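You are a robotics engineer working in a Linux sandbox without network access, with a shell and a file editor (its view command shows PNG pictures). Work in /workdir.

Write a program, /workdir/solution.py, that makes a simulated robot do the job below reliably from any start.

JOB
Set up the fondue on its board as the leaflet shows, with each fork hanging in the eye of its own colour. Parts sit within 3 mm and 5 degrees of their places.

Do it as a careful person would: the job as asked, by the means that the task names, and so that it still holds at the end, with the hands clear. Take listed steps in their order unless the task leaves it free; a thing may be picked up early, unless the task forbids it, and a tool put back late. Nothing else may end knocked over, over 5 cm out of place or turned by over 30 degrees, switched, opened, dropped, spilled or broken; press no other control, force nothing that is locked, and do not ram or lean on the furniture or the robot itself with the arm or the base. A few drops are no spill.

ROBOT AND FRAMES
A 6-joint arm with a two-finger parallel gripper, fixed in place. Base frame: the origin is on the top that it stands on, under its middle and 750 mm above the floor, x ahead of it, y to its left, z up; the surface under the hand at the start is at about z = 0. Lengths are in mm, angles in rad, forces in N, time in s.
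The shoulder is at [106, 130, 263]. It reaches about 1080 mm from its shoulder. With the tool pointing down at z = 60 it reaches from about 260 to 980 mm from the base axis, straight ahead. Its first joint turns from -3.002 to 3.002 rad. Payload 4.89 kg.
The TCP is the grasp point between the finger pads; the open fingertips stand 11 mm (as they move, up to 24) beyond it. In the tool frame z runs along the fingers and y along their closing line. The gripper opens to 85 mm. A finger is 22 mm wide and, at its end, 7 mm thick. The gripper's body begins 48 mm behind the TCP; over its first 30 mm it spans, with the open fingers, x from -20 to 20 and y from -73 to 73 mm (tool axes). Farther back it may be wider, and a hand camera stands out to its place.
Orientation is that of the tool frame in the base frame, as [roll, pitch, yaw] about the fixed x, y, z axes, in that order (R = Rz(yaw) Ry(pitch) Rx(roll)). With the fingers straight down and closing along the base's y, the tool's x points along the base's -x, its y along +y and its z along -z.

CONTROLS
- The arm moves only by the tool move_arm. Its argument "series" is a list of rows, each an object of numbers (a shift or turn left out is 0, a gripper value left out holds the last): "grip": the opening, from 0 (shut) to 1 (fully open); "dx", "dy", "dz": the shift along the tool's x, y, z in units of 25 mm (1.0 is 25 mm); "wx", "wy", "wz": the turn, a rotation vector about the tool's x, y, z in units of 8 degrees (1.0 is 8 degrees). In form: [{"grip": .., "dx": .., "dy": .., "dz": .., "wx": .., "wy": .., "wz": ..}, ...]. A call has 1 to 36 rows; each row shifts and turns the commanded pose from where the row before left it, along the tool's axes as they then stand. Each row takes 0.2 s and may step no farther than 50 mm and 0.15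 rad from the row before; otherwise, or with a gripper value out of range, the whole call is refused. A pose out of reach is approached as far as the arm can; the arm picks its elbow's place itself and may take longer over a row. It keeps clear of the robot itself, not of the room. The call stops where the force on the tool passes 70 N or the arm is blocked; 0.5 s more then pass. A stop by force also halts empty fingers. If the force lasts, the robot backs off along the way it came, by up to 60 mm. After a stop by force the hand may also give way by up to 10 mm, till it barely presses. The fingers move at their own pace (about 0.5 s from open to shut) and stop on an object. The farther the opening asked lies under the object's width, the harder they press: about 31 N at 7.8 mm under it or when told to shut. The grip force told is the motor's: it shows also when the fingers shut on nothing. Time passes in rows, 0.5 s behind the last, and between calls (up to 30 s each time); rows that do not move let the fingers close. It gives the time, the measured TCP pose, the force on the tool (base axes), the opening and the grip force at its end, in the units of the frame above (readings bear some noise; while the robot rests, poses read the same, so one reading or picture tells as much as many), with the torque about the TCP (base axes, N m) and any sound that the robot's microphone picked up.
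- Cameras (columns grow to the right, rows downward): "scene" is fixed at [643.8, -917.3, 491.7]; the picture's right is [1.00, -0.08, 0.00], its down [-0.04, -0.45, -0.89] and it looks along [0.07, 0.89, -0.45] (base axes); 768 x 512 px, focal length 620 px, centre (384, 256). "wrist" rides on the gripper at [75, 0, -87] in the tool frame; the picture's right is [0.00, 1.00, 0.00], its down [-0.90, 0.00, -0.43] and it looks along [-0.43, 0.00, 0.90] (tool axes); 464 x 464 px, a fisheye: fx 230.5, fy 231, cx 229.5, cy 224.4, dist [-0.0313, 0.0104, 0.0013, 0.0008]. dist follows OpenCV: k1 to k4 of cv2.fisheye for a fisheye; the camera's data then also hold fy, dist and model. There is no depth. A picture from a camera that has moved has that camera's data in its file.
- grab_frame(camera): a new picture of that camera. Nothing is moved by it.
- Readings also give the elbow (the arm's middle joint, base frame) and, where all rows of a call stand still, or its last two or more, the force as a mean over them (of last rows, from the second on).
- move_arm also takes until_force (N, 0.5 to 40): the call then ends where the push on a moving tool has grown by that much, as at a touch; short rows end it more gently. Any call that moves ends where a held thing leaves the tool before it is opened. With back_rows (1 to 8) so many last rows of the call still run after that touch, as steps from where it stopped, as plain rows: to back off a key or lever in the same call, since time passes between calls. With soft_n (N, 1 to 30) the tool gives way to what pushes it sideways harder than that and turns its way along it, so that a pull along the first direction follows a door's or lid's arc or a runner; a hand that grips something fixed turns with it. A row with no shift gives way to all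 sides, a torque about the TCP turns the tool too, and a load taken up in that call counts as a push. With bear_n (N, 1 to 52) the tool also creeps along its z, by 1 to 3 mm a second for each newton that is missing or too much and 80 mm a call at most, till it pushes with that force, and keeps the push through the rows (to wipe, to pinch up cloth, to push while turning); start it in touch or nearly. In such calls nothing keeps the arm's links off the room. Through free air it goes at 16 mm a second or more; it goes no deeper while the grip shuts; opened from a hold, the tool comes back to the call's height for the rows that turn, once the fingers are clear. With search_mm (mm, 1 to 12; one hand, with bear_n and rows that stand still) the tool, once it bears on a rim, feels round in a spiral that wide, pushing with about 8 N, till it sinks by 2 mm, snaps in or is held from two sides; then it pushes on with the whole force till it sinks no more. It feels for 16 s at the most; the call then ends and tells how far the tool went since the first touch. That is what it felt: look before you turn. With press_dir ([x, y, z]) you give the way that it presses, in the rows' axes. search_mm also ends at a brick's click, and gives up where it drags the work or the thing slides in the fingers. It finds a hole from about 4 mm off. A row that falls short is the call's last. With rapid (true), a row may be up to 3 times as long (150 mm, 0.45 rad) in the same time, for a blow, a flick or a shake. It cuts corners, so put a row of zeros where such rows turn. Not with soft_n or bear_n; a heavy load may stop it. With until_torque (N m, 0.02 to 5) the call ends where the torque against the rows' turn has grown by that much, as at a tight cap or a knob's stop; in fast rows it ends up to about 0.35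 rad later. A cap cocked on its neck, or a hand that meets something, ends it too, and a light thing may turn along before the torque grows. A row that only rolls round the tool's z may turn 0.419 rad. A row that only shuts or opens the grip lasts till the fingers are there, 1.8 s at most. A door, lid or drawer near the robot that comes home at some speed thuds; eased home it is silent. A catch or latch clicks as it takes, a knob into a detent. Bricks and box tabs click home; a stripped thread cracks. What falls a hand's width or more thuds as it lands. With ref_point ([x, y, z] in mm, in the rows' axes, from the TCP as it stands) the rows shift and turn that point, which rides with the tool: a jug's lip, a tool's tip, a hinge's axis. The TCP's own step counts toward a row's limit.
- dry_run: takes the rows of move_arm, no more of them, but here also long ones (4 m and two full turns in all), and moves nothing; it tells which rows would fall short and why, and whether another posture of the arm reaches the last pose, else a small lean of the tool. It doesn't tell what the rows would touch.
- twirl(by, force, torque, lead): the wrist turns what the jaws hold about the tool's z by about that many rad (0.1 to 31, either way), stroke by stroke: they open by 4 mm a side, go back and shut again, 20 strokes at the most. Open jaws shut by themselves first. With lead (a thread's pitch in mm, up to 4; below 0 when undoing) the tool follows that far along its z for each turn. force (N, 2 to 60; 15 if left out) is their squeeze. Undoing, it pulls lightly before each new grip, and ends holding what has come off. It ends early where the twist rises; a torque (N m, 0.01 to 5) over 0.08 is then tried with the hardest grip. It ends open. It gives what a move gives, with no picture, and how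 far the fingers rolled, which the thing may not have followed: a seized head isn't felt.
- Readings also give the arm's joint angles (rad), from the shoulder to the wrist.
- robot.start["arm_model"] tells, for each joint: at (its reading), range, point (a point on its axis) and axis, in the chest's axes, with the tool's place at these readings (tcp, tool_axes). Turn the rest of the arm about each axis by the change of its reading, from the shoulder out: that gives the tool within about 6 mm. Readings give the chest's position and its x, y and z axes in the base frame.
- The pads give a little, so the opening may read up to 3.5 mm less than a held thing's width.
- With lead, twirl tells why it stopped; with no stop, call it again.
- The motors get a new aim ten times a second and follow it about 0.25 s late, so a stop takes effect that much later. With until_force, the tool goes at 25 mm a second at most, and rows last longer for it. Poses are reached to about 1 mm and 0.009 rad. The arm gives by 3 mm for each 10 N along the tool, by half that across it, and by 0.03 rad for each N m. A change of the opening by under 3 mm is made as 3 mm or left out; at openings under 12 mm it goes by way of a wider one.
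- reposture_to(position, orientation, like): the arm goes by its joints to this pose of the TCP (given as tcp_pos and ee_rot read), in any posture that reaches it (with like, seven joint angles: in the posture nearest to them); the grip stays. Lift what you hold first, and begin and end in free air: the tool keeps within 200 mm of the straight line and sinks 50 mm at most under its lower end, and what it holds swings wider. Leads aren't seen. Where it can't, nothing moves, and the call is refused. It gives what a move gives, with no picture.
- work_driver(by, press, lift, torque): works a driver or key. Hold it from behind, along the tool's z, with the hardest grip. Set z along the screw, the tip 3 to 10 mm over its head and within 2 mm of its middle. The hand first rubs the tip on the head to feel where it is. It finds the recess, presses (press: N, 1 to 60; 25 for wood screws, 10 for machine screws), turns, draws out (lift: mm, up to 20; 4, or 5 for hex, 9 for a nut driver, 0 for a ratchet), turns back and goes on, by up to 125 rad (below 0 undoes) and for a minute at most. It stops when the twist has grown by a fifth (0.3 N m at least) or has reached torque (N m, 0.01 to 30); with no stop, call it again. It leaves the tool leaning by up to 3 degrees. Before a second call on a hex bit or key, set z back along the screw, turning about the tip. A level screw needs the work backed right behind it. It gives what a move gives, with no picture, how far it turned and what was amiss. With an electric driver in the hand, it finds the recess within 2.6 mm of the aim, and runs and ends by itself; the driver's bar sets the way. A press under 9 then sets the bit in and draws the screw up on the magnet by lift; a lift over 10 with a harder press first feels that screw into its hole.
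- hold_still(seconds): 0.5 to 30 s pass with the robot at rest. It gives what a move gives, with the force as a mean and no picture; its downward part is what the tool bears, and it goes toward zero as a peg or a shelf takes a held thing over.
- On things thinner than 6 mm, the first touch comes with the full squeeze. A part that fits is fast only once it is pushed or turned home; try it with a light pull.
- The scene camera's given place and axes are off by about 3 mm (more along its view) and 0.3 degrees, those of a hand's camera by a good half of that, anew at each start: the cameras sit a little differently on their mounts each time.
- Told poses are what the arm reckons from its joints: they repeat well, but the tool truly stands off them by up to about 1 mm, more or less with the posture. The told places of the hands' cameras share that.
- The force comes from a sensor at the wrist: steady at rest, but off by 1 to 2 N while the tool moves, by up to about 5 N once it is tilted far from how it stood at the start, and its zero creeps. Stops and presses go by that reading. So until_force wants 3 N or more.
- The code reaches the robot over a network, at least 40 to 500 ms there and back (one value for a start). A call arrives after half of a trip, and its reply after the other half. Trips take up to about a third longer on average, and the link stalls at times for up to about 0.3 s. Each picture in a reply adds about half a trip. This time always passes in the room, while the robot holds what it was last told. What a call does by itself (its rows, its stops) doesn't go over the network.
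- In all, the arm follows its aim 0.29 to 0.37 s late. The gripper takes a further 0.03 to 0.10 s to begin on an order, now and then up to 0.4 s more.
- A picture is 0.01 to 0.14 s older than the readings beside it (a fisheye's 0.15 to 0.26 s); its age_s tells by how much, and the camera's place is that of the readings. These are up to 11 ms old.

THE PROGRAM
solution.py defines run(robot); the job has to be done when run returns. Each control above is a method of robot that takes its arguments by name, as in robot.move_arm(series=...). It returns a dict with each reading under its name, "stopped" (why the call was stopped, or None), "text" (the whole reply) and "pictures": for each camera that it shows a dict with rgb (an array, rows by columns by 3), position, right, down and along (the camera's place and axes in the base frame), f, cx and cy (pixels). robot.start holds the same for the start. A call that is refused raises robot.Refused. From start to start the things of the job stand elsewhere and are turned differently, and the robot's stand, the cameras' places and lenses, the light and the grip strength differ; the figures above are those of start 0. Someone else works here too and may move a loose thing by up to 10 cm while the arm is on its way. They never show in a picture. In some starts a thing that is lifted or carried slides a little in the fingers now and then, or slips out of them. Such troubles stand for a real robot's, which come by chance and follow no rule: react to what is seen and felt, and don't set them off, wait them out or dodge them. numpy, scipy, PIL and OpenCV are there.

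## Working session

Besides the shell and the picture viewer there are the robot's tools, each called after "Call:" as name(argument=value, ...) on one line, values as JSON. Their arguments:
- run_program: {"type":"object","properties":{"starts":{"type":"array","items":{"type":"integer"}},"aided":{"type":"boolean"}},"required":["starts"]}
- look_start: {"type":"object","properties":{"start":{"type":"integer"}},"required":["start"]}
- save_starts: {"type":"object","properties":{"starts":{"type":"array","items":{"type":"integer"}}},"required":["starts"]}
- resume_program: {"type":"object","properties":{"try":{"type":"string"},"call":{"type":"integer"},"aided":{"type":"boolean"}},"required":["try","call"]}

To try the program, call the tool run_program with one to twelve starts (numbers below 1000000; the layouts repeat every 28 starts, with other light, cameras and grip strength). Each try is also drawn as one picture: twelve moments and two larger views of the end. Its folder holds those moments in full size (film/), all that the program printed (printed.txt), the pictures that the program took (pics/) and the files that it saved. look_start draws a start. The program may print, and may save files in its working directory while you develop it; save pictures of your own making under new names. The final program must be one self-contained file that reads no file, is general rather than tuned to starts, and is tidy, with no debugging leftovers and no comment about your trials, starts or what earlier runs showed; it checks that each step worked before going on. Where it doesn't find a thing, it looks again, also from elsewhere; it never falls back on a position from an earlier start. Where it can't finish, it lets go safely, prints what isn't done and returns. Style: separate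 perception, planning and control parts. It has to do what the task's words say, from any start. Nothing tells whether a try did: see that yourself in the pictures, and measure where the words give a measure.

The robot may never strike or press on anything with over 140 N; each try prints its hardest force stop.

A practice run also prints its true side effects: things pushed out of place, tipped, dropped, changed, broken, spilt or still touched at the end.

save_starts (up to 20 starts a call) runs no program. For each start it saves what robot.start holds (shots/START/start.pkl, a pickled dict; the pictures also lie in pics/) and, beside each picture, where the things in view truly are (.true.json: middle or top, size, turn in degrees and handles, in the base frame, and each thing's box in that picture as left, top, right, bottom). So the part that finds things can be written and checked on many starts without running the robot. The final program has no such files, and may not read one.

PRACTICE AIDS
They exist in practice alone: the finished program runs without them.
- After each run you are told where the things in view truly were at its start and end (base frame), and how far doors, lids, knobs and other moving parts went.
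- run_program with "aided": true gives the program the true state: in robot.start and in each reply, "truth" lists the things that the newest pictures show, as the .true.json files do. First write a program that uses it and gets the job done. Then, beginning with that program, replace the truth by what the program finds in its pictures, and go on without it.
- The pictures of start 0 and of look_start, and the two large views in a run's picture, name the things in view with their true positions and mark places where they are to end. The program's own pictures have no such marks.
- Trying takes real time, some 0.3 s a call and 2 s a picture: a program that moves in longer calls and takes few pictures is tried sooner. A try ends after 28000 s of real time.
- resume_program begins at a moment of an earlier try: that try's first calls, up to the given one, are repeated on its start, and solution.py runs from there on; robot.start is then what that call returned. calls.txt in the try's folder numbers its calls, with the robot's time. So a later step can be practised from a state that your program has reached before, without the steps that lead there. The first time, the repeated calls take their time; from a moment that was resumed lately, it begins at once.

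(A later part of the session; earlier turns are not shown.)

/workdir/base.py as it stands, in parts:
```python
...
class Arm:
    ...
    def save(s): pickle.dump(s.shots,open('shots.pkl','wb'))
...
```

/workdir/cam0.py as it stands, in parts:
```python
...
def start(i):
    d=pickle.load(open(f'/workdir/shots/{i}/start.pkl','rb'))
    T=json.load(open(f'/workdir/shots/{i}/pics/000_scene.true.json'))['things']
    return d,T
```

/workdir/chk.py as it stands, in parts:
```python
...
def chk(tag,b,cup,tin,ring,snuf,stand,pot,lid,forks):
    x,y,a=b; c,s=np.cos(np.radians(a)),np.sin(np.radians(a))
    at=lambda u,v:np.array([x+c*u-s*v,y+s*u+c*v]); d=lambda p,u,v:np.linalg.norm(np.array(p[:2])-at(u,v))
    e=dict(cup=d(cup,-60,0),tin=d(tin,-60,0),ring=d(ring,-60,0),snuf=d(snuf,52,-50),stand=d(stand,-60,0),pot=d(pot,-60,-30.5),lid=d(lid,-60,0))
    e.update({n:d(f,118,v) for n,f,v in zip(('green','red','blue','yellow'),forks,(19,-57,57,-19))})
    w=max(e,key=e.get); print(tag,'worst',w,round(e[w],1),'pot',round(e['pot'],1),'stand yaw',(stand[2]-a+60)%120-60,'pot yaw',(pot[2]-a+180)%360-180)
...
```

```bash
cd /workdir && md5sum solution.py && cat chk.py && python3 - <<'E'
from chk import chk
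D={
1010:((469,-140,1),(410,-142),(410,-141),(410,-141),(523,-189),(410,-141,-119),(411,-170,2),(410,-141),[(587,-119),(588,-195),(587,-82),(588,-158)]),
1011:((552,-159,-5),(493,-155),(492,-155),(493,-155),(600,-214),(493,-155,115),(490,-184,-5),(492,-155),[(671,-150),(665,-226),(675,-112),(668,-188)]),
1012:((650,-3,45),(608,-46),(608,-45),(608,-45),(722,-2),(609,-45,-75),(630,-66,46),(608,-45),[(721,94),(774,40),(693,121),(748,67)]),
1013:((497,-220,4),(437,-224),(437,-224),(438,-224),(552,-266),(438,-224,124),(438,-254,4),(437,-224),[(613,-193),(618,-269),(611,-155),(616,-232)]),
1014:((516,-116,11),(458,-128),(457,-127),(458,-128),(576,-156),(457,-128,130),(463,-158,11),(457,-126),[(628,-76),(643,-151),(622,-39),(636,-113)]),
1015:((645,69,49),(606,24),(606,23),(606,23),(717,75),(606,24,168),(629,4,50),(606,25),[(708,171),(765,121),(679,196),(736,145)]),
1016:((492,-157,-8),(433,-148),(433,-148),(434,-149),(537,-213),(433,-149,-7),(429,-178,-7),(432,-148),[(612,-154),(601,-230),(617,-117),(607,-193)]),
1017:((469,-410,171),(528,-420),(528,-420),(527,-419),(426,-352),(528,-420,51),(532,-390,170),(529,-420),[(349,-410),(362,-334),(344,-446),(356,-371)]),
1018:((539,-148,0),(479,-148),(480,-147),(480,-148),(592,-199),(479,-148,120),(479,-177,0),(479,-148),[(657,-129),(657,-205),(657,-92),(657,-167)]),
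1019:((637,24,50),(598,-23),(599,-23),(598,-23),(708,31),(598,-23,50),(622,-41,51),(598,-23),[(698,126),(756,78),(668,150),(727,102)]),
}
for k,v in D.items(): chk(str(k),*v)
E
```

```text
d89afe50f6bd0477c4dbf119dcf28352  solution.py
import numpy as np
def chk(tag,b,cup,tin,ring,snuf,stand,pot,lid,forks):
    x,y,a=b; c,s=np.cos(np.radians(a)),np.sin(np.radians(a))
    at=lambda u,v:np.array([x+c*u-s*v,y+s*u+c*v]); d=lambda p,u,v:np.linalg.norm(np.array(p[:2])-at(u,v))
    e=dict(cup=d(cup,-60,0),tin=d(tin,-60,0),ring=d(ring,-60,0),snuf=d(snuf,52,-50),stand=d(stand,-60,0),pot=d(pot,-60,-30.5),lid=d(lid,-60,0))
    e.update({n:d(f,118,v) for n,f,v in zip(('green','red','blue','yellow'),forks,(19,-57,57,-19))})
    w=max(e,key=e.get); print(tag,'worst',w,round(e[w],1),'pot',round(e['pot'],1),'stand yaw',(stand[2]-a+60)%120-60,'pot yaw',(pot[2]-a+180)%360-180)
if __name__=='__main__':
    chk(1000,(602,-122,-5),(542,-118),(542,-118),(541,-118),(650,-177),(542,-118,-5),(539,-149,-4),(542,-119),[(721,-113),(715,-188),(724,-76),(718,-150)])
    chk(1001,(601,-187,-7),(542,-180),(542,-180),(541,-179),(646,-243),(541,-179,-7),(538,-209,-6),(541,-180),[(720,-183),(710,-258),(725,-145),(715,-220)])
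    chk(1003,(670,-1,41),(625,-40),(625,-40),(626,-40),(742,-3),(625,-40,42),(644,-63,42),(625,-40),[(746,92),(796,35),(720,120),(770,64)])
    chk(1004,(630,53,48),(589,9),(590,8),(589,9),(701,58),(589,9,48),(611,-11,48),(589,8),[(694,153),(751,103),(667,179),(723,127)])
    chk(1005,(658,11,-135),(700,53),(701,54),(701,54),(586,8),(700,54,-15),(680,74,-135),(701,53),[(590,-86),(535,-33),(616,-114),(562,-59)])
    chk(1006,(654,32,45),(612,-11),(613,-11),(612,-11),(726,33),(612,-11,165),(633,-31,45),(611,-10),[(724,129),(778,75),(698,155),(750,102)])
    chk(1007,(681,42,40),(636,3),(635,3),(636,3),(754,37),(635,4,160),(656,-20,41),(636,3),[(759,133),(808,75),(734,162),(783,104)])
    chk(1008,(653,15,46),(612,-28),(612,-28),(612,-28),(725,17),(612,-27,165),(635,-48,49),(613,-28),[(722,113),(777,60),(695,140),(749,87)])
    chk(1009,(609,-158,180),(669,-159),(669,-158),(668,-158),(557,-108),(668,-159,59),(669,-130,179),(669,-160),[(490,-176),(491,-101),(490,-215),(490,-139)])
1010 worst pot 2.1 pot 2.1 stand yaw 0 pot yaw 1
1011 worst cup 1.5 pot 0.5 stand yaw 0 pot yaw 0
1012 worst stand 1.5 pot 1.3 stand yaw 0 pot yaw 1
1013 worst pot 1.4 pot 1.4 stand yaw 0 pot yaw 0
1014 worst blue 1.8 pot 0.6 stand yaw -1 pot yaw 0
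1015 worst lid 1.3 pot 0.5 stand yaw -1 pot yaw 1
1016 worst ring 1.5 pot 1.1 stand yaw 1 pot yaw 1
1017 worst blue 1.9 pot 1.3 stand yaw 0 pot yaw -1
1018 worst pot 1.5 pot 1.5 stand yaw 0 pot yaw 0
1019 worst blue 1.6 pot 0.6 stand yaw 0 pot yaw 1
```

```bash
cd /workdir && ls runs | tail -14 && for d in runs/028_start10*; do echo "== $d: calls $(wc -l < $d/calls.txt), pics $(ls $d/pics/*.png 2>/dev/null | wc -l), hold_still $(grep -c hold_still $d/calls.txt)"; cat $d/printed.txt; tail -1 $d/calls.txt | cut -c1-150; done; head -30 runs/028_start1010/calls.txt | cut -c1-200; ls runs/028_start1010
```

```text
026_start1007
026_start1008
026_start1009
027_start1002
028_start1010
028_start1011
028_start1012
028_start1013
028_start1014
028_start1015
028_start1016
028_start1017
028_start1018
028_start1019
== runs/028_start1010: calls 469, pics 81, hold_still 109
The fondue is set up.
469 814.2 s grab_frame
== runs/028_start1011: calls 458, pics 80, hold_still 108
The fondue is set up.
458 785.8 s grab_frame
== runs/028_start1012: calls 368, pics 69, hold_still 89
The fondue is set up.
368 601.6 s grab_frame
== runs/028_start1013: calls 459, pics 81, hold_still 109
The fondue is set up.
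459 962.4 s grab_frame
== runs/028_start1014: calls 474, pics 82, hold_still 110
The fondue is set up.
474 802.7 s grab_frame
== runs/028_start1015: calls 520, pics 93, hold_still 120
The fondue is set up.
520 938.4 s grab_frame
== runs/028_start1016: calls 560, pics 100, hold_still 134
The fondue is set up.
560 963.7 s grab_frame
== runs/028_start1017: calls 442, pics 77, hold_still 103
The fondue is set up.
442 868.9 s grab_frame
== runs/028_start1018: calls 495, pics 88, hold_still 117
The fondue is set up.
495 910.8 s grab_frame
== runs/028_start1019: calls 371, pics 66, hold_still 88
The fondue is set up.
371 751.1 s grab_frame
1 3.5 s move_arm
2 3.6 s dry_run
3 8.6 s move_arm
4 9.7 s hold_still
5 9.9 s grab_frame
6 10.1 s dry_run
7 12.8 s move_arm
8 13.9 s hold_still
9 14.1 s grab_frame
10 14.3 s dry_run
11 17.1 s move_arm
12 18.2 s hold_still
13 18.3 s grab_frame
14 18.5 s dry_run
15 21.3 s move_arm
16 22.4 s hold_still
17 22.5 s grab_frame
18 22.7 s dry_run
19 25.5 s move_arm
20 26.6 s hold_still
21 26.7 s grab_frame
22 27.0 s dry_run
23 29.9 s move_arm
24 31.1 s hold_still
25 31.2 s grab_frame
26 31.4 s dry_run
27 34.4 s move_arm
28 35.5 s hold_still
29 35.6 s grab_frame
30 35.8 s dry_run
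calls.txt
film
film.png
pics
printed.txt
solution.py
```

```bash
cd /workdir && ls src && wc -l src/* && grep -n "hold_still\|class Slip\|Slipped\|Lost\|raise " solution.py | head -80
```

```text
a_head.py
b_set.py
c0_world.py
c1_fit.py
c2_find.py
d_kin.py
e2_grasp.py
e_route.py
f2_scout.py
f_arm.py
g_job.py
   168 src/a_head.py
   197 src/b_set.py
   128 src/c0_world.py
   279 src/c1_fit.py
   272 src/c2_find.py
   152 src/d_kin.py
   252 src/e2_grasp.py
    88 src/e_route.py
   229 src/f2_scout.py
   176 src/f_arm.py
   336 src/g_job.py
  2277 total
1606:                raise Trouble("the board or the leaflet is nowhere to be seen")
1663:        raise Trouble("the board can't be measured")
1758:            raise Trouble("the board is not where it was")
1780:class Lost(Exception):
1865:        self.reading = self.robot.hold_still(seconds=seconds)
1884:        raise Trouble("it slipped out of the fingers")
1886:        raise Bump(stopped)
1976:        raise Bump("no way to reach it")
1985:            raise Trouble("it is not where it was")
1989:            raise Trouble("something near it has moved")
2006:            raise Bump("the fingers missed it")
2020:            raise Trouble("it slipped out of the fingers")
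2075:        raise Trouble("it does not go into its seat")
2088:            raise Bump("no way to carry it")
2092:            raise Trouble("the board is not where it was")
2101:            raise Trouble("it does not sit right")
2116:        raise Trouble("no free spot to set it down")
2122:            raise Trouble("the leaflet is not where it was")
2128:            raise Trouble("no way to reach the leaflet")
2133:            raise Trouble("the fingers missed the leaflet")
2191:        raise Lost(reason)
2217:            raise Lost(f"the {name} is nowhere to be seen")
2239:            raise Trouble(f"there is no hold on the {name}")
2266:        raise Lost("the parts don't stay in their places")
```

```bash
cd /workdir && python3 - <<'E'
import glob
m={'move_arm':'m','dry_run':'d','hold_still':'h','grab_frame':'G','reposture_to':'R'}
for d in sorted(glob.glob('runs/028_start10*')):
    L=[l.split() for l in open(d+'/calls.txt')]
    s=''.join(m.get(l[3],'?') for l in L if len(l)>3)
    s=s.replace('dmhG','V').replace('dm','-')
    print(d[-4:],s)
E
ls runs/028_start1016/pics | head -8; ls runs/028_start1016/film; cat runs/028_start1016/pics/$(ls runs/028_start1016/pics | grep json | sed -n 5p)
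```

```text
1010 mVVVVVVVVVVVVVVVVVVVmhGmmmmhVmmmhmmhGVmhGmmmhVmmmmmmhmmhGVmhGmmmhVmmmhmmhGVmhGmmmmhVmmmmhmmhGVmhGmmmhVmmmmmmhmmhGVVVmhGmmmhVmmmmmhmmhGVmhGmmmhVmmmmmmhmmhGVmhGmmmmh-mmmmhmmhGVmhGmmmhVmmmmmmhmmhGVmhGmmmh-mmhmmhGVmhGmmmmhVmmmmmmhmmhGVmhGmmmmh-mmmmmhmmhGVmhGmmmmhVmmmmmmhmmhGVmhGmmmmh-mmmmmhmmhGVmhGmmmmmmh-mhGmmmmmmhmmhGVVV
1011 VVVVVVVVVVVVVVVVVVmhGmmmmhVmmmmmmhmmhGVmhGmmmmmmhVmmmmmhmmhGVmhGmmmhVmmmhmmhGVmhGmmmhVmmmmhmmhGVmhGmmmhVmmmmmmhmmhGVVVmhGmmmmhVmmmmmmhmmhGVmhGmmmmhVmmmmmmhmmhGVmhGmmmh-mmmmmhmmhGVmhGmmmhVmmmmmmhmmhGVmhGmmmh-mmmmmhmmhGVmhGmmmmhVmmmhmmhGVmhGmmmmh-mmmhmmhGVmhGmmmhVmmmhmmhGVmhGmmmh-mmmmmhmmhGVmhGmmmhVmmmmhmmhGVVV
1012 mVVVVVVVVVVVVVVVVVVmhGmmmmhVmmmhhGmmhGVmhGmmmhVmmmhmmhGVmhGmmmhVmmmmmmhmmhGVmhGmmmhVmmmmmmhmmhGVmhGmmmhVmmmmmmhmmhGVVVmhGmmmhVmmmhmmhGVmhGmmmhVmmmhmmhGVmhGmmmmhVmmmmmmhmmhGVmhGmmmmhVmmmmmmhmmhGVmhGmmmhVmmmmmmhmmhGVmhGmmmhVmmmmmmhmmhGVVV
1013 VVVVVVVVVVVVVVVVVVVmhGmmmhVmmmmmmhmmhGVmhGmmmhVmmmmmmhmmhGVmhGmmmhVmmmmhmmhGVmhGmmmhVmmmhmmhGVmhGmmmhVmmmmmhmmhGVVVmhGmmmhVmmmmmmhmmhGVmhGmmmmmhVmmmhmmhGVmhGmmmh-mmmmmhmmhGVmhGmmmhVmmmhmmhGVmhGmmmh-mmmmmhmmhGVmhGmmmmhVmmmmmmhmmhGVmhGmmmmh-mmmmmhmmhGVmhGmmmhVmmmmmmhmmhGVmhGmmmh-mmmmmhmmhGVmhGmmmhVmmmhmmhGVVV
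1014 mVVVVVVVVVVVVVVVVmhGmmmmmmhVmmmmhmmhGVmhGmmmhVmmmmmmhmmhGVmhGmmmhVmmmmhmmhGVmhGmmmhVmmmmmmhmmhGVmhGmmmhVmmmmhmmhGVVVmhGmmmhVmmmhmmhGVVVmhGmmmhVmmmmmmhmmhGVmhGmmmmh-mmmmmhmmhGVmhGmmmhVmmmmmmhmmhGVVVmhGmmmh-mmhmmhGVmhGmmmmmhVmmmmmmhmmhGVmhGmmmmmmh-mmmmmhmmhGVmhGmmmmhVmmmmmmhmmhGVmhGmmmh-mmmmmhmmhGVmhGmmmh-mhGmmmmmmhmmhGVVV
1015 mVVVVVVVVVVVVVVmhGmmmh-hmmVVVmhGmmmhVmmmmmmhmmhGVmhGhmVVVmhGmmmhVmmmmmmhmmhGVmhGmmmmhVmmmmmmhmmhGVmhGmmmhVmmmmmmhmmhGVmhGmmmhVmmmmmmhmmhGVVVmhGmmmhVmmmhmmhGVmhGmmmhVmmmmmmhmmhGVmhGmmmhVmmmmmmhmmhGVVVmhGmmmhVmmmmmmhmmhGVmhGmmmmhVmmmmmmhmmhGVmhGmmmmh-mhGmmmmhmmmmmmmhmmhGVVhVVVVVVV-mmmmmmmVVVmhGmmmhVmmmmmmhmmhGVV-mmmmmmmVVVVV
1016 mVVVVVVVVVVVVVVVVmhGmmmmmhVmmmmmmhmmhGVmhGmmmh-hmmVVVVVVmhGmmmhVmmmmhmmhGVmhGmmmh-hmmVVVVVVVVVmhGmmmmmmh-mmmhmmhGVmhGmmmhVmmmhmmhGVmhGmmmhVmmmmmmhmmhGVmhGmmmmhVmmmhmmhGVVVmhGmmmmhVmmmhmmhGVmhGmmmhVmmmmhmmhGVmhGmmmh-mmhmmhGVmhGmmmmhVmmmmmmhmmhGVmhGmmmh-mmmmmhmmhGVmhGmmmhVmmmhmmhGVmhGmmmh-mmmmmhmmhGVmhGmmmhVmmmmmmhmmhGVmhGmmmmh-mmhmmhGVmhGmmmmhVmmmmmmhmmhGVVVVV
1017 mVVVVVVVVVVVVVVVVVVmhGmmmmmmhVmmmmmmhmmhGVmhGmmmhVmmmhmmhGVmhGmmmhVmmmmmmhmmhGVmhGmmmhVmmmmmhmmhGVmhGmmmhVmmmmhmmhGVVVmhGmmmhVmmmmmmhmmhGVmhGmmmhVmmmmmhmmhGVmhGmmmh-mmmmmhmmhGVmhGmmmhVmmmmhmmhGVmhGmmmmh-mmmmhmmhGVmhGmmmh-mhGmmmmmmhmmhGVmhGmmmh-mhGmmmmmmhmmhGVmhGmmmmmh-mmmmmhmmhGVmhGmmmhVmmmmmmhmmhGVVV
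1018 mVVVVVVVVVVVVVVVVVVVVVVmhGmmmmmmhVmmmmmmhmmhGVmhGhmVVVmhGmmmhVmmmhmmhGVmhGmmmhVmmmhmmhGVmhGmmmhVmmmmmmhmmhGVmhGmmmhVmmmmmmhmmhGVVVmhGmmmhVmmmmmmhmmhGVmhGmmmhVmmmmhmmhGVmhGmmmh-mmmmmhmmhGVmhGmmmmhVmmmmmmhmmhGVmhGmmmmh-mmhmmhGVmhGmmmmh-mhGmmmmmhmmhGVmhGmmmmh-mmhmmhGVmhGmmmh-mhGmmmmmmhmmhGVmhGmmmh-mmmmmhmmhGVmhGmmmh-mhGmmmmmmhmmhGVVV
1019 mVVVVVVVVVVVVVVVVmhGmmmmhVmmmhmmhGVmhGmmmhVmmmmhmmhGVmhGmmmhVmmmmmmhmmhGVmhGmmmhVmmmhmmhGVmhGmmmmhVmmmmmmhmmhGVVVmhGmmmhVmmmhmmhGVmhGmmmhVmmmmhmmhGVmhGmmmhVmmmmmmhmmhGVmhGmmmhVmmmmmmhmmhGVmhGmmmhVmmmmmmhmmmmmmmhmmmmmmmhmmhGVmhGmmmhVmmmmmhmmhGVVV
000_scene.json
000_scene.png
000_wrist.json
000_wrist.png
006_wrist.json
006_wrist.png
011_wrist.json
011_wrist.png
00_0s.png
01_40s.png
02_69s.png
03_117s.png
04_166s.png
05_240s.png
06_309s.png
07_427s.png
08_594s.png
09_773s.png
10_860s.png
11_964s.png
{"position": [661.2, 173.1, 439.6], "right": [-0.2733, 0.9619, -0.0002], "down": [0.8461, 0.2405, 0.4756], "along": [0.4576, 0.1298, -0.8797], "f": 230.5, "cx": 229.5, "cy": 224.4, "fy": 231.0, "dist": [-0.0313, 0.0104, 0.0013, 0.0008], "model": "fisheye", "age_s": 0.217}
```

```bash
cd /workdir && sed -n 1772,2277p solution.py
```

```text
class Trouble(Exception):
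    """A step did not go as planned."""


class Bump(Trouble):
    """The arm met something, or did not get where it was sent."""


class Lost(Exception):
    """A thing can't be found or can't be brought to its place."""


class Arm:
    """Moves the tool along poses and keeps the newest readings."""
    FULL_GAP, MAX_ROWS = 85.0, 36

    def __init__(self, robot):
        self.robot, self.reading = robot, robot.start
        self.mount = np.eye(4)

    @property
    def pose(self):
        return pose(self.reading["tcp_pos"], Rotation.from_euler("xyz", self.reading["ee_rot"]).as_matrix())

    @property
    def joints(self):
        return np.delete(np.array(self.reading["joint angles"], float), 2)

    @property
    def gap(self):
        return float(self.reading["finger_gap"])

    @property
    def force(self):
        return np.array(self.reading.get("mean force", self.reading["contact_force"]), float)

    @staticmethod
    def row(A, B):
        d = difference(A, B)
        return dict(zip(("dx", "dy", "dz", "wx", "wy", "wz"), map(float, np.r_[d[:3] / 25, d[3:] / (8 * DEG)])))

    def send(self, rows, **options):
        try:
            self.reading = self.robot.move_arm(series=rows, **options)
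        except self.robot.Refused as refusal:
            return f"the move was refused: {refusal}"
        return self.reading["stopped"]

    def follow(self, path, stride=42.0, gap=None, **options):
        """Runs through a dense list of poses, easing in and out. Gives the reason if the call was stopped."""
        steps = np.diff(path[:, :3, 3], axis=0)
        shifts = np.linalg.norm(steps, axis=1)
        bends = np.r_[0, np.linalg.norm(np.diff(unit(steps), axis=0), axis=1)] * (shifts > 2)
        turns = Rotation.from_matrix(path[:-1, :3, :3].transpose(0, 2, 1) @ path[1:, :3, :3]).magnitude()
        marks = np.r_[0, np.cumsum(np.maximum(shifts, turns * 330) / stride + bends + 1e-9)]
        count = int(marks[-1] + 2.2) if marks[-1] > 0.25 else 1
        paces = np.minimum(np.minimum(np.arange(count) + 0.7, count - 0.3 - np.arange(count)) / 2, 1)
        stops = []
        for at in np.interp(np.cumsum(paces) / paces.sum() * marks[-1], marks, np.arange(len(path))):
            i = min(int(at), len(path) - 2)
            stops.append(path[i] @ step(difference(path[i], path[i + 1]) * (at - i)))
        for first in range(0, count, self.MAX_ROWS):
            poses = [self.pose] + stops[first:first + self.MAX_ROWS]
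            if np.linalg.norm(poses[1][:3, 3] - poses[0][:3, 3]) > 49 or \
                    np.linalg.norm(difference(*poses[:2])[3:]) > 0.148:
                return "the arm is off its path"
            rows = [self.row(A, B) for A, B in zip(poses, poses[1:])]
            if gap is not None:
                rows[0]["grip"] = gap / self.FULL_GAP
            stopped = self.send(rows, **options)
            if stopped:
                return stopped
        if np.linalg.norm(self.pose[:3, 3] - path[-1][:3, 3]) > 12:
            return "the arm fell short"
        return None

    def line(self, target, stride=25.0, **options):
        return self.follow(straight(self.pose, target), stride, **options)

    def settle(self, target, point=(0, 0, 0), within=0.35):
        """Small corrections till this point of the tool is over its place at target."""
        for _ in range(3):
            if np.linalg.norm((carry(self.pose, point) - carry(target, point))[:2]) < within:
                break
            stopped = self.send([self.row(self.pose, target), {"dx": 0.0}])
            if stopped:
                return stopped
        return None

    def grip(self, gap):
        self.send([{"grip": gap / self.FULL_GAP}, {"dx": 0.0}, {"dx": 0.0}])

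    def rest(self, seconds=0.6):
        self.reading = self.robot.hold_still(seconds=seconds)

    def can_follow(self, poses):
        poses = [self.pose, *poses]
        try:
            reply = self.robot.dry_run(series=[self.row(A, B) for A, B in zip(poses, poses[1:])])
        except self.robot.Refused:
            return False
        return not reply.get("would fall short")

    def look(self):
        """A picture from the hand's camera, taken once the arm has come to rest."""
        self.rest(0.5)
        picture = self.robot.grab_frame(camera="wrist")["pictures"]["wrist"]
        return View(picture, self.pose, self.gap, self.mount)


def check(stopped):
    if stopped and "left the tool" in stopped:
        raise Trouble("it slipped out of the fingers")
    if stopped:
        raise Bump(stopped)


@dataclass
class Load:
    name: str
    hold: Hold
    in_hand: np.ndarray  # the part's pose in the tool frame
    first_down: np.ndarray  # which way was down in the tool frame when it was taken


class Pilot:
    """Takes the hand and its load along planned routes."""
    SAG = 14.0  # room that is kept under a load, since it may slide

    def __init__(self, robot, world):
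        self.arm, self.kin, self.world = Arm(robot), Kinematics(robot.start), world
        self.load = None

    def clearance(self):
        held = self.load and self.load.name
        return Clearance(self.kin, self.world.solids(held) + self.world.hazards(held))

    def route(self, target, gap):
        goal, load, balls, upright = self.kin.solve(target)[0], self.load, None, None
        if self.kin.slack(goal) < JOINT_SLACK / 2:
            return None
        if load:
            own = SHAPES[load.name].balls
            balls = np.column_stack([carry(load.in_hand, own[:, :3]), own[:, 3]])
            if load.name not in FORKS and load.hold.seats:
                upright = load.in_hand[:3, 2]
                balls = np.vstack([balls, balls - self.SAG * np.r_[upright, 0]])
        path = plan_route(self.clearance(), self.arm.joints, goal, gap, balls, upright)
        if path is None and load:
            path = plan_route(self.clearance(), self.arm.joints, goal, gap, balls, upright, widening=0.03)
        return None if path is None else self.kin.forward(path)

    def go(self, target, gap=None, then=()):
        """Goes to target, if there is a way there and on through the poses that are to follow."""
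        path = self.route(target, self.arm.gap if gap is None else max(gap, self.arm.gap))
        if path is None:
            return False
        if not self.arm.can_follow([*path[np.linspace(0, len(path) - 1, min(len(path), 30)).astype(int)][1:], *then]):
            return False
        check(self.arm.follow(path, 32 if self.load else 42, gap))
        return True

    def rise_to(self, height):
        """Takes the hand straight up, as far as it gets without touching anything."""
        if self.arm.pose[2, 3] < height:
            self.arm.line(moved(self.arm.pose, (height - self.arm.pose[2, 3]) * Z), 5, until_force=12)

    def is_free(self, target, gap):
        q = self.kin.solve(target)
        return self.kin.slack(q)[0] > JOINT_SLACK and self.clearance()(q, gap)[0] > 5


# ======================================================================================
# The job
# ======================================================================================

NEAR = 42.0  # how far before a grasp the last look is taken
PROBES = [(1, 0), (-1, 0), (0, 1), (0, -1), (2, 0)]  # steps round a seat that a part has missed
MAX_TROUBLES, MAX_MOVES = 7, 50


def centred(in_hand, hold):
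    """The part's pose in the tool frame once the pads have squared it up between them."""
    return step(difference(ORIGIN, in_hand @ hold.entry) * (1, 0, 1, 0, 1, 0)) @ inverse(hold.tool)


class Job:
    def __init__(self, robot):
        self.world = World()
        self.pilot = Pilot(robot, self.world)
        self.arm, self.kin, self.scout = self.pilot.arm, self.pilot.kin, Scout(self.pilot)
        self.leaflet_home = None  # set while the leaflet stands aside
        self.bumps = 0  # in a row; each makes the next try take another hold
        self.shaken = False  # whether something may have hit what is on the board

    # ---- taking

    def approach(self, transfers):
        first = 3 * self.bumps % len(transfers)
        for transfer in (transfers[first:] + transfers[:first])[:15]:
            hold = transfer.hold
            grasp = transfer.source @ hold.entry
            if self.pilot.go(grasp @ shift(z=-BACK_OFF), hold.width + hold.play, [grasp, moved(grasp, LIFT * Z)]):
                return transfer
        raise Bump("no way to reach it")

    def aim(self, name, views):
        """Measures the part, with one more view from where the hand now is."""
        views.append(self.scout.look())
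        fit = self.scout.measure(name, views)
        newest = self.scout.fit(name, views[-1:], fit.pose, reaches=())
        if fit.merit < LIKELY or newest.support < 0.5 * fit.support:
            self.world.doubts.add(name)
            raise Trouble("it is not where it was")
        self.world.poses[name] = fit.pose
        self.world.doubts.discard(name)
        if self.world.doubts:
            raise Trouble("something near it has moved")

    def take(self, transfers):
        arm, world = self.arm, self.world
        transfer = self.approach(transfers)
        name, hold, views = transfer.name, transfer.hold, []
        world.poses[name] = transfer.source
        self.aim(name, views)
        check(arm.line(world.poses[name] @ hold.entry @ shift(z=-NEAR), 8, until_force=9))
        self.aim(name, views)
        world.doubts.add(name)
        if name in world.seated:
            world.seated.remove(name)
        grasp = world.poses[name] @ hold.entry
        check(arm.line(grasp, 5, until_force=9) or arm.settle(grasp, within=0.6))
        arm.grip(0)
        if abs(arm.gap - hold.width + 0.5) > 3:
            raise Bump("the fingers missed it")
        self.pilot.load = Load(name, hold, centred(inverse(arm.pose) @ world.poses[name], hold), -arm.pose[2, :3])
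        check(arm.line(moved(arm.pose, LIFT * Z), 8))
        self.check_load()
        return transfer

    # ---- putting

    def holds_load(self):
        return self.arm.gap > self.pilot.load.hold.width / 2

    def check_load(self):
        self.arm.rest()
        if not self.holds_load():
            raise Trouble("it slipped out of the fingers")

    def tool_over(self, target, height):
        return moved(target, height * Z) @ inverse(self.pilot.load.in_hand)

    def carry_over(self, spot):
        """Brings the load over its seat or over a spot on the table, and gives the pose that it is to take there."""
        load = self.pilot.load
        hover = PARTS[load.name].hover if spot is None else LIFT
        for target in plan_targets(self.kin, self.world, load.name, load.hold, spot, self.arm.joints)[:6]:
            if self.pilot.go(self.tool_over(target, hover), then=[self.tool_over(target, 0)]):
                return target
        return None

    def lower(self, target, entry):
        """Lowers the load till it touches, lining it up shortly before it enters. Tells how far short it stays."""
        arm, load = self.arm, self.pilot.load
        before = self.tool_over(target, entry + 8)
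        foot = carry(load.in_hand, (0, 0, -FORK_BLADE if load.name in FORKS else 0))
        if not (arm.line(before, 3, until_force=5) or arm.settle(before, foot)):
            arm.line(self.tool_over(target, -8), 1.5 if entry < 30 else 4, until_force=5)
        self.check_load()
        return (arm.pose @ load.in_hand)[2, 3] - target[2, 3]

    def is_home(self, target, short):
        """A part that stays short of its seat is caught on the rim, unless it has slid down in the fingers."""
        name, entry = self.pilot.load.name, PARTS[self.pilot.load.name].entry
        if name in FORKS:
            return short < entry / 2
        if short < entry - 3:
            return True
        view, others = self.scout.look(), self.world.solids(name)
        home, caught = (likeness([view], SHAPES[name], moved(target, height * Z), others) for height in (0, entry))
        return home > caught

    def probes(self, target):
        """Poses at and round a seat; those that make up for a slide in the fingers come first."""
        arm, load = self.arm, self.pilot.load
        pace, way = 4.5 if load.name in FORKS else 2.7, unit(np.cross(Z, arm.pose[:3, 1]))
        way *= -1 if way @ arm.pose[:3, :3] @ load.first_down > 0 else 1
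        turned = [target @ spin(Z, turn * DEG) for turn in (4.5, -4.5) if load.name == "iron stand"]
        shifted = [moved(target, pace * (along * way + across * np.cross(Z, way))) for along, across in PROBES]
        return [target, *turned, *shifted]

    def feel_for_seat(self, target):
        """Lowers the load into its seat."""
        arm, load = self.arm, self.pilot.load
        entry = PARTS[load.name].entry
        for aim in self.probes(target):
            height = (arm.pose @ load.in_hand)[2, 3] - target[2, 3]
            check(arm.line(self.tool_over(aim, height), 5))
            short = self.lower(aim, entry)
            if self.is_home(aim, short):
                return
            check(arm.line(self.tool_over(aim, max(short, entry) + 12), 5))
        raise Trouble("it does not go into its seat")

    def let_go(self):
        arm, load = self.arm, self.pilot.load
        self.world.poses[load.name] = arm.pose @ load.in_hand
        arm.grip(load.hold.width + 0.6 * load.hold.play)
        self.pilot.load = None
        check(arm.line(arm.pose @ shift(z=-BACK_OFF), 15))

    def seat(self):
        world, name = self.world, self.pilot.load.name
        target = self.carry_over(None)
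        if target is None:
            raise Bump("no way to carry it")
        on_board, view = inverse(world.poses[BOARD]) @ target, self.scout.look()
        if not self.scout.board_is_there(view) or BOARD in world.doubts:
            world.doubts.add(BOARD)
            raise Trouble("the board is not where it was")
        if name in KEYED:
            self.scout.measure_load(view)
        target = world.poses[BOARD] @ on_board
        self.feel_for_seat(target)
        self.let_go()
        world.poses[name] = target
        view = self.scout.look()  # from above, the stand's ring hides its legs
        if not self.scout.is_seated(name, [] if name == "iron stand" else [view]):
            raise Trouble("it does not sit right")
        world.seated.append(name)
        world.doubts.discard(name)

    def set_down(self, spots):
        name = self.pilot.load.name
        for spot in spots:
            target = self.carry_over(spot)
            if target is not None:
                self.lower(target, 0)
                self.let_go()
                self.world.poses[name] = target
                if name not in KEYED and not is_askew(name, target):
                    self.aim(name, [])
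                return
        raise Trouble("no free spot to set it down")

    def move_leaflet(self, target):
        """Takes the leaflet by its top edge and stands it at a pose near by."""
        arm, world = self.arm, self.world
        if not self.scout.search("leaflet"):
            raise Trouble("the leaflet is not where it was")
        for grip in LEAFLET_GRIPS:
            start, end = world.poses["leaflet"] @ grip, target @ grip
            if self.pilot.go(start @ shift(z=-BACK_OFF), 50, [start, end, end @ shift(z=-BACK_OFF)]):
                break
        else:
            raise Trouble("no way to reach the leaflet")
        world.doubts.add("leaflet")
        check(arm.line(start, 6, until_force=6))
        arm.grip(0)
        if arm.gap < 0.5:
            raise Trouble("the fingers missed the leaflet")
        check(arm.line(moved(start, 6 * Z), 2) or arm.line(moved(end, 6 * Z), 6) or arm.line(end, 2))
        arm.grip(50)
        world.poses["leaflet"] = target
        check(arm.line(arm.pose @ shift(z=-BACK_OFF), 15))
        self.scout.search("leaflet")

    # ---- troubles

    def free_hand(self):
        """Opens the fingers and draws them back from what is close to them."""
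        arm = self.arm
        if arm.reading["finger_force"] > 5:
            arm.grip(min(arm.gap + 15, Arm.FULL_GAP))
        if Clearance(self.kin, self.world.solids())(arm.joints, arm.gap)[0] < 10:
            arm.line(arm.pose @ shift(z=-NEAR), 5, until_force=12)

    def recover(self):
        """Gets the hand free and empty after a trouble."""
        arm, pilot, world = self.arm, self.pilot, self.world
        arm.rest()
        load = pilot.load
        if load and self.holds_load():
            if BOARD in world.doubts:
                pilot.rise_to(world.whereabouts(BOARD).high + 60)
            self.set_down(free_spots(world, load.name, 30))
            return
        if load:
            world.poses[load.name], pilot.load = arm.pose @ load.in_hand, None
            self.shaken |= world.is_over_board(arm.pose[:3, 3], 100)
        self.free_hand()

    def clear_doubts(self):
        """Finds again what may have moved. A part that doesn't show up is looked for once more in its turn."""
        world = self.world
        for name in FINDING_ORDER:
            if name in world.doubts:
                if name in world.poses:
                    self.pilot.rise_to(world.whereabouts(name).high + 50)
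                if name == BOARD:
                    self.scout.calibrate()
                elif not self.scout.search(name) and name in PARTS:
                    world.poses.pop(name, None)
                world.doubts.discard(name)

    def persist(self, action):
        """Tries an action till it gets through."""
        self.bumps = 0
        for attempt in range(MAX_TROUBLES):
            try:
                if attempt:
                    self.recover()
                return action()
            except Trouble as trouble:
                reason = trouble
                if isinstance(trouble, Bump):
                    self.bumps += 1
                    self.shaken = True
        raise Lost(reason)

    def give_up(self):
        """Stands the load on whatever is under it, and clears the hand."""
        arm = self.arm
        arm.rest()
        if self.pilot.load and self.holds_load():
            arm.line(moved(arm.pose, -arm.pose[2, 3] * Z), 3, until_force=5)
        self.pilot.load = None
        self.free_hand()
        self.pilot.rise_to(arm.pose[2, 3] + 100)

    # ---- the whole

    def remaining(self):
        return [name for name in PARTS if name not in self.world.seated]

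    def plan(self, name):
        """The transfers to try next for this part. What stands over its seat has to go first."""
        kin, world = self.kin, self.world
        later = list(PARTS)[list(PARTS).index(name) + 1:] if name in STACK else []
        over = [other for other in later if other in world.poses
                and np.linalg.norm((world.poses[other] - world.seat(name))[:2, 3]) < 70]
        if over:
            return plan_parking(kin, world, max(over, key=lambda other: world.poses[other][2, 3]))
        if name not in world.poses and not self.scout.search(name):
            raise Lost(f"the {name} is nowhere to be seen")
        cost, transfers = plan_move(kin, world, name)
        home = world.poses["leaflet"] if self.leaflet_home is None else self.leaflet_home
        aside = plan_leaflet_shift(kin, world, name, home, cost)
        if aside is None:
            return transfers
        self.leaflet_home = home
        self.move_leaflet(aside)
        self.clear_doubts()
        return plan_move(kin, world, name)[1]

    def advance(self):
        """One move toward seating the next part."""
        self.clear_doubts()
        if self.shaken:
            self.scout.inspect()
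            self.shaken = False
            self.clear_doubts()
        name = self.remaining()[0]
        transfers = self.plan(name)
        if not transfers:
            self.world.doubts.add(name)
            raise Trouble(f"there is no hold on the {name}")
        transfer = self.take(transfers)
        if transfer.spot is None:
            self.seat()
        else:
            self.set_down([transfer.spot])

    def return_leaflet(self):
        self.clear_doubts()
        self.move_leaflet(self.leaflet_home)
        self.leaflet_home = None

    def final_look(self):
        self.clear_doubts()
        self.scout.inspect()

    def assemble(self):
        self.persist(self.scout.survey)
        for _ in range(MAX_MOVES):
            count = len(self.world.seated)
            self.persist(self.advance)
            if self.leaflet_home is not None and len(self.world.seated) > count:
                self.persist(self.return_leaflet)
            if not self.remaining():
                self.persist(self.final_look)
            if not self.remaining():
                return
        raise Lost("the parts don't stay in their places")


def run(robot):
    job = Job(robot)
    try:
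        job.assemble()
    except Exception as reason:
        job.give_up()
        print(f"Stopped: {reason}. Not done: {', '.join(job.remaining()) or 'the last check'}.")
    else:
        print("The fondue is set up.")
```

View /workdir/runs/028_start1016/film.png

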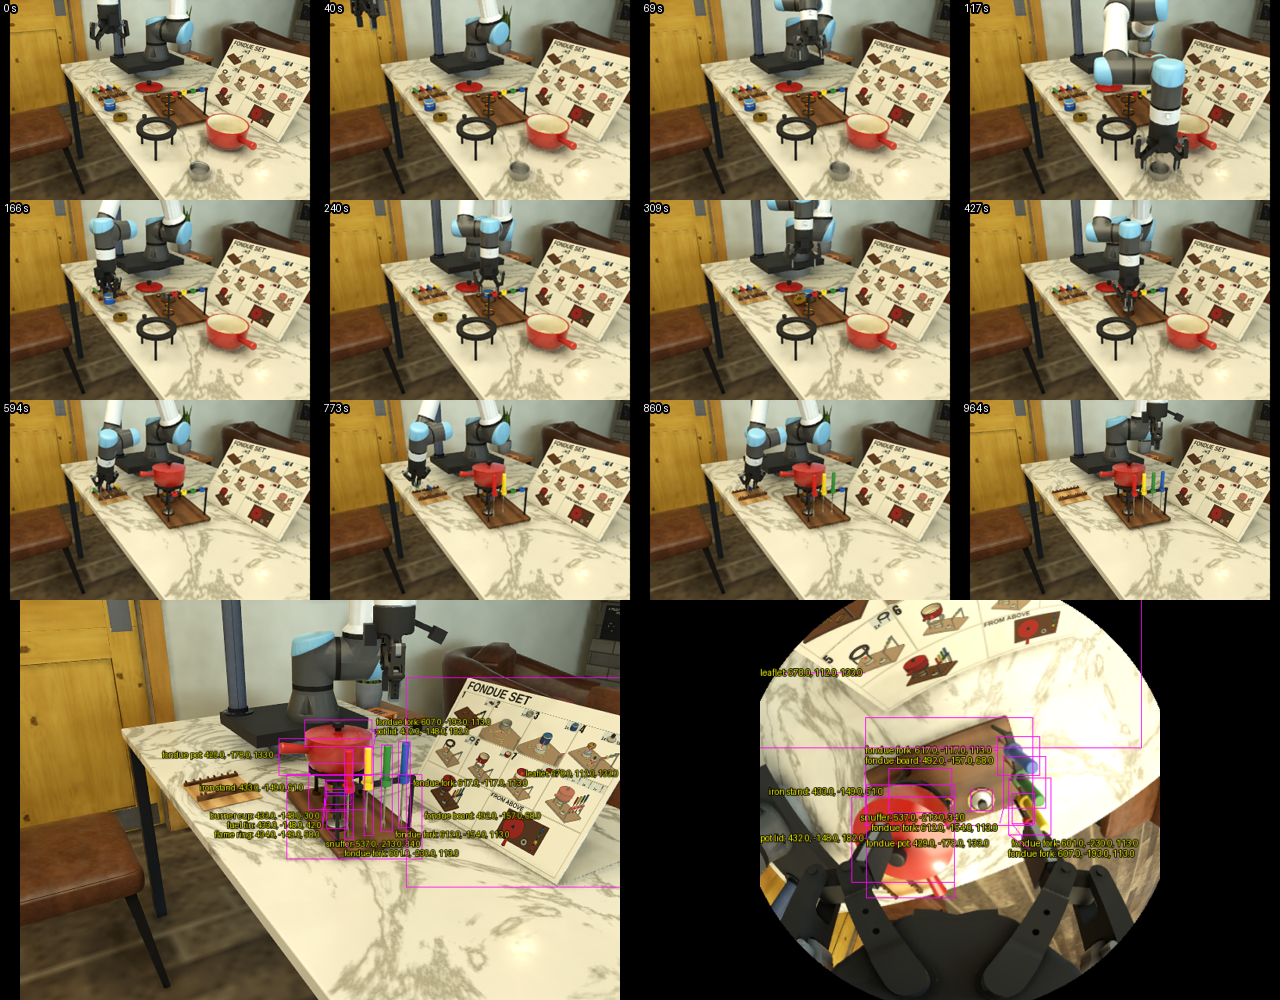

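View /workdir/runs/028_start1015/film.png

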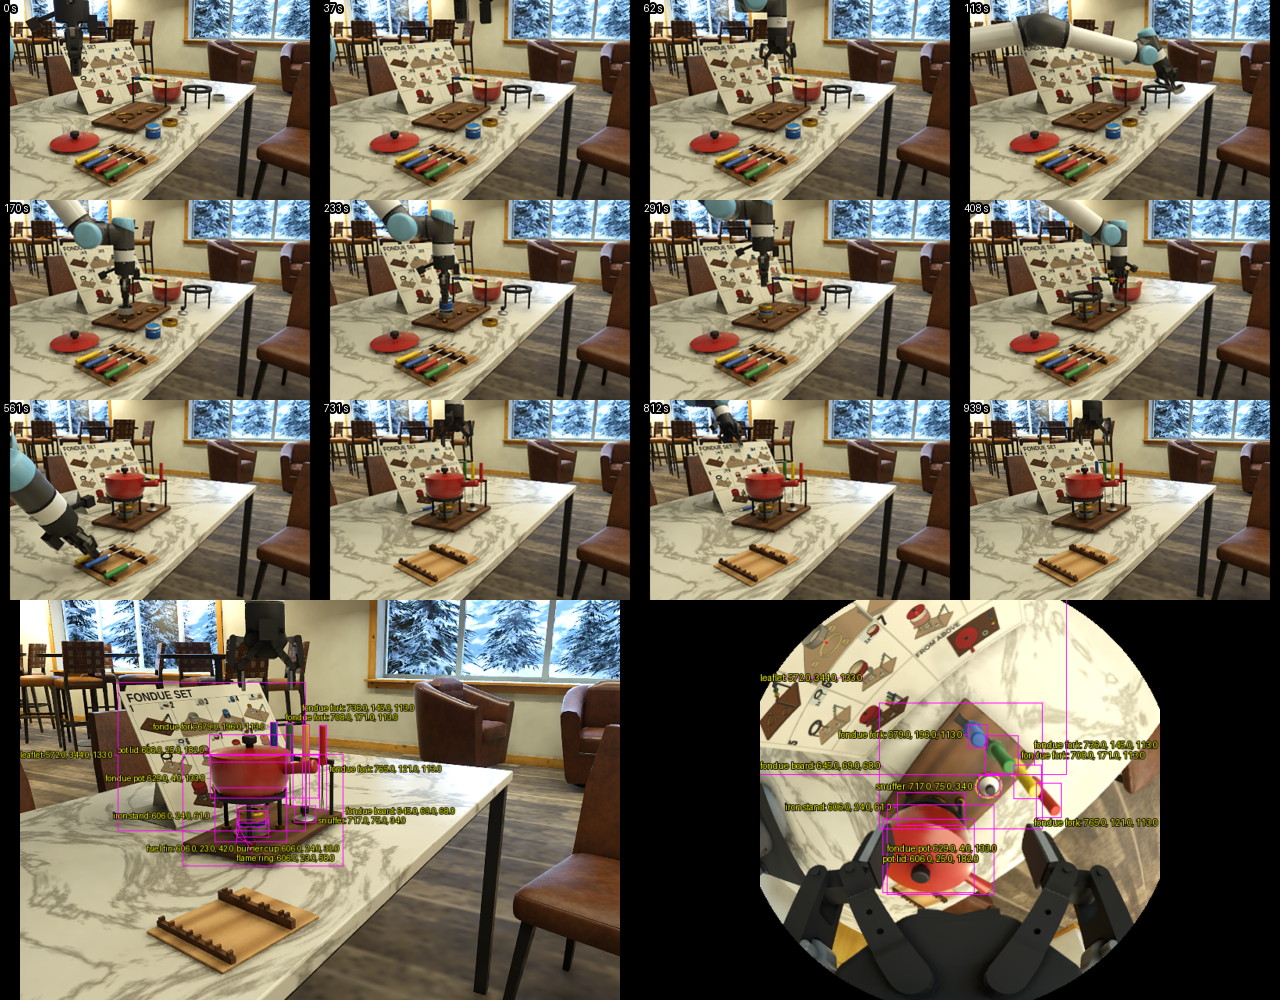

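```bash
cd /workdir && python3 - <<'E'
import glob,os
from PIL import Image, ImageDraw
m={'move_arm':'m','dry_run':'d','hold_still':'h','grab_frame':'G','reposture_to':'R'}
def load(s):
    d=f'runs/028_start{s}'
    L=[l.split() for l in open(d+'/calls.txt')]
    L=[l for l in L if len(l)>3]
    seq=''.join(m[l[3]] for l in L)
    pics=sorted(glob.glob(d+'/pics/*_wrist.png'),key=lambda p:int(os.path.basename(p).split('_')[0]))[1:]
    G=[i for i,c in enumerate(seq) if c=='G']
    return L,seq,pics,G
import re
def sheet(s,idx,name,cols=4):
    L,seq,pics,G=load(s)
    rows=(len(idx)+cols-1)//cols
    im=Image.new('RGB',(464*cols,464*rows))
    for k,i in enumerate(idx):
        p=Image.open(pics[i]).convert('RGB'); ImageDraw.Draw(p).text((4,4),f'{s} call {G[i]+1} {L[G[i]][1]} s',fill=(255,255,0))
        im.paste(p,(464*(k%cols),464*(k//cols)))
    im.save(name)
for s in range(1010,1020):
    L,seq,pics,G=load(s)
    cut=[x.start()+1 for x in re.finditer('dmhm',seq)]
    print(s,len(pics),len(G),'cut carries',[(c+1,L[c][1]) for c in cut])
L,seq,pics,G=load(1016)
cut=[x.start()+1 for x in re.finditer('dmhm',seq)]
idx=[]
for c in cut:
    k=max(i for i,g in enumerate(G) if g<c); idx+= [k,k+1,k+3]; 
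    n=[i for i,g in enumerate(G) if g>c and seq[g-2:g+2]=='mhGm' and seq[g-3]=='G'][0]; idx.append(n)
sheet(1016,idx,'/tmp/s1016.png')
L,seq,pics,G=load(1015)
c=[x.start()+1 for x in re.finditer('dmhm',seq)][0]
k=max(i for i,g in enumerate(G) if g<c)
idx=[k,k+1,k+3,k+5]
t=[i for i,g in enumerate(G) if 600<float(L[g][1])<735]
print([(i,L[G[i]][1]) for i in t])
idx+=t[:8]
sheet(1015,idx,'/tmp/s1015.png')
E
```

```text
1010 79 79 cut carries []
1011 78 78 cut carries []
1012 67 67 cut carries []
1013 79 79 cut carries []
1014 80 80 cut carries []
1015 91 91 cut carries [(66, '114.8')]
1016 98 98 cut carries [(102, '168.2'), (162, '262.9')]
1017 75 75 cut carries []
1018 86 86 cut carries []
1019 64 64 cut carries []
[(60, '600.8'), (61, '609.5'), (62, '614.1'), (63, '635.3'), (64, '657.6'), (65, '666.7'), (66, '671.1'), (67, '694.4'), (68, '724.5'), (69, '730.6')]
```

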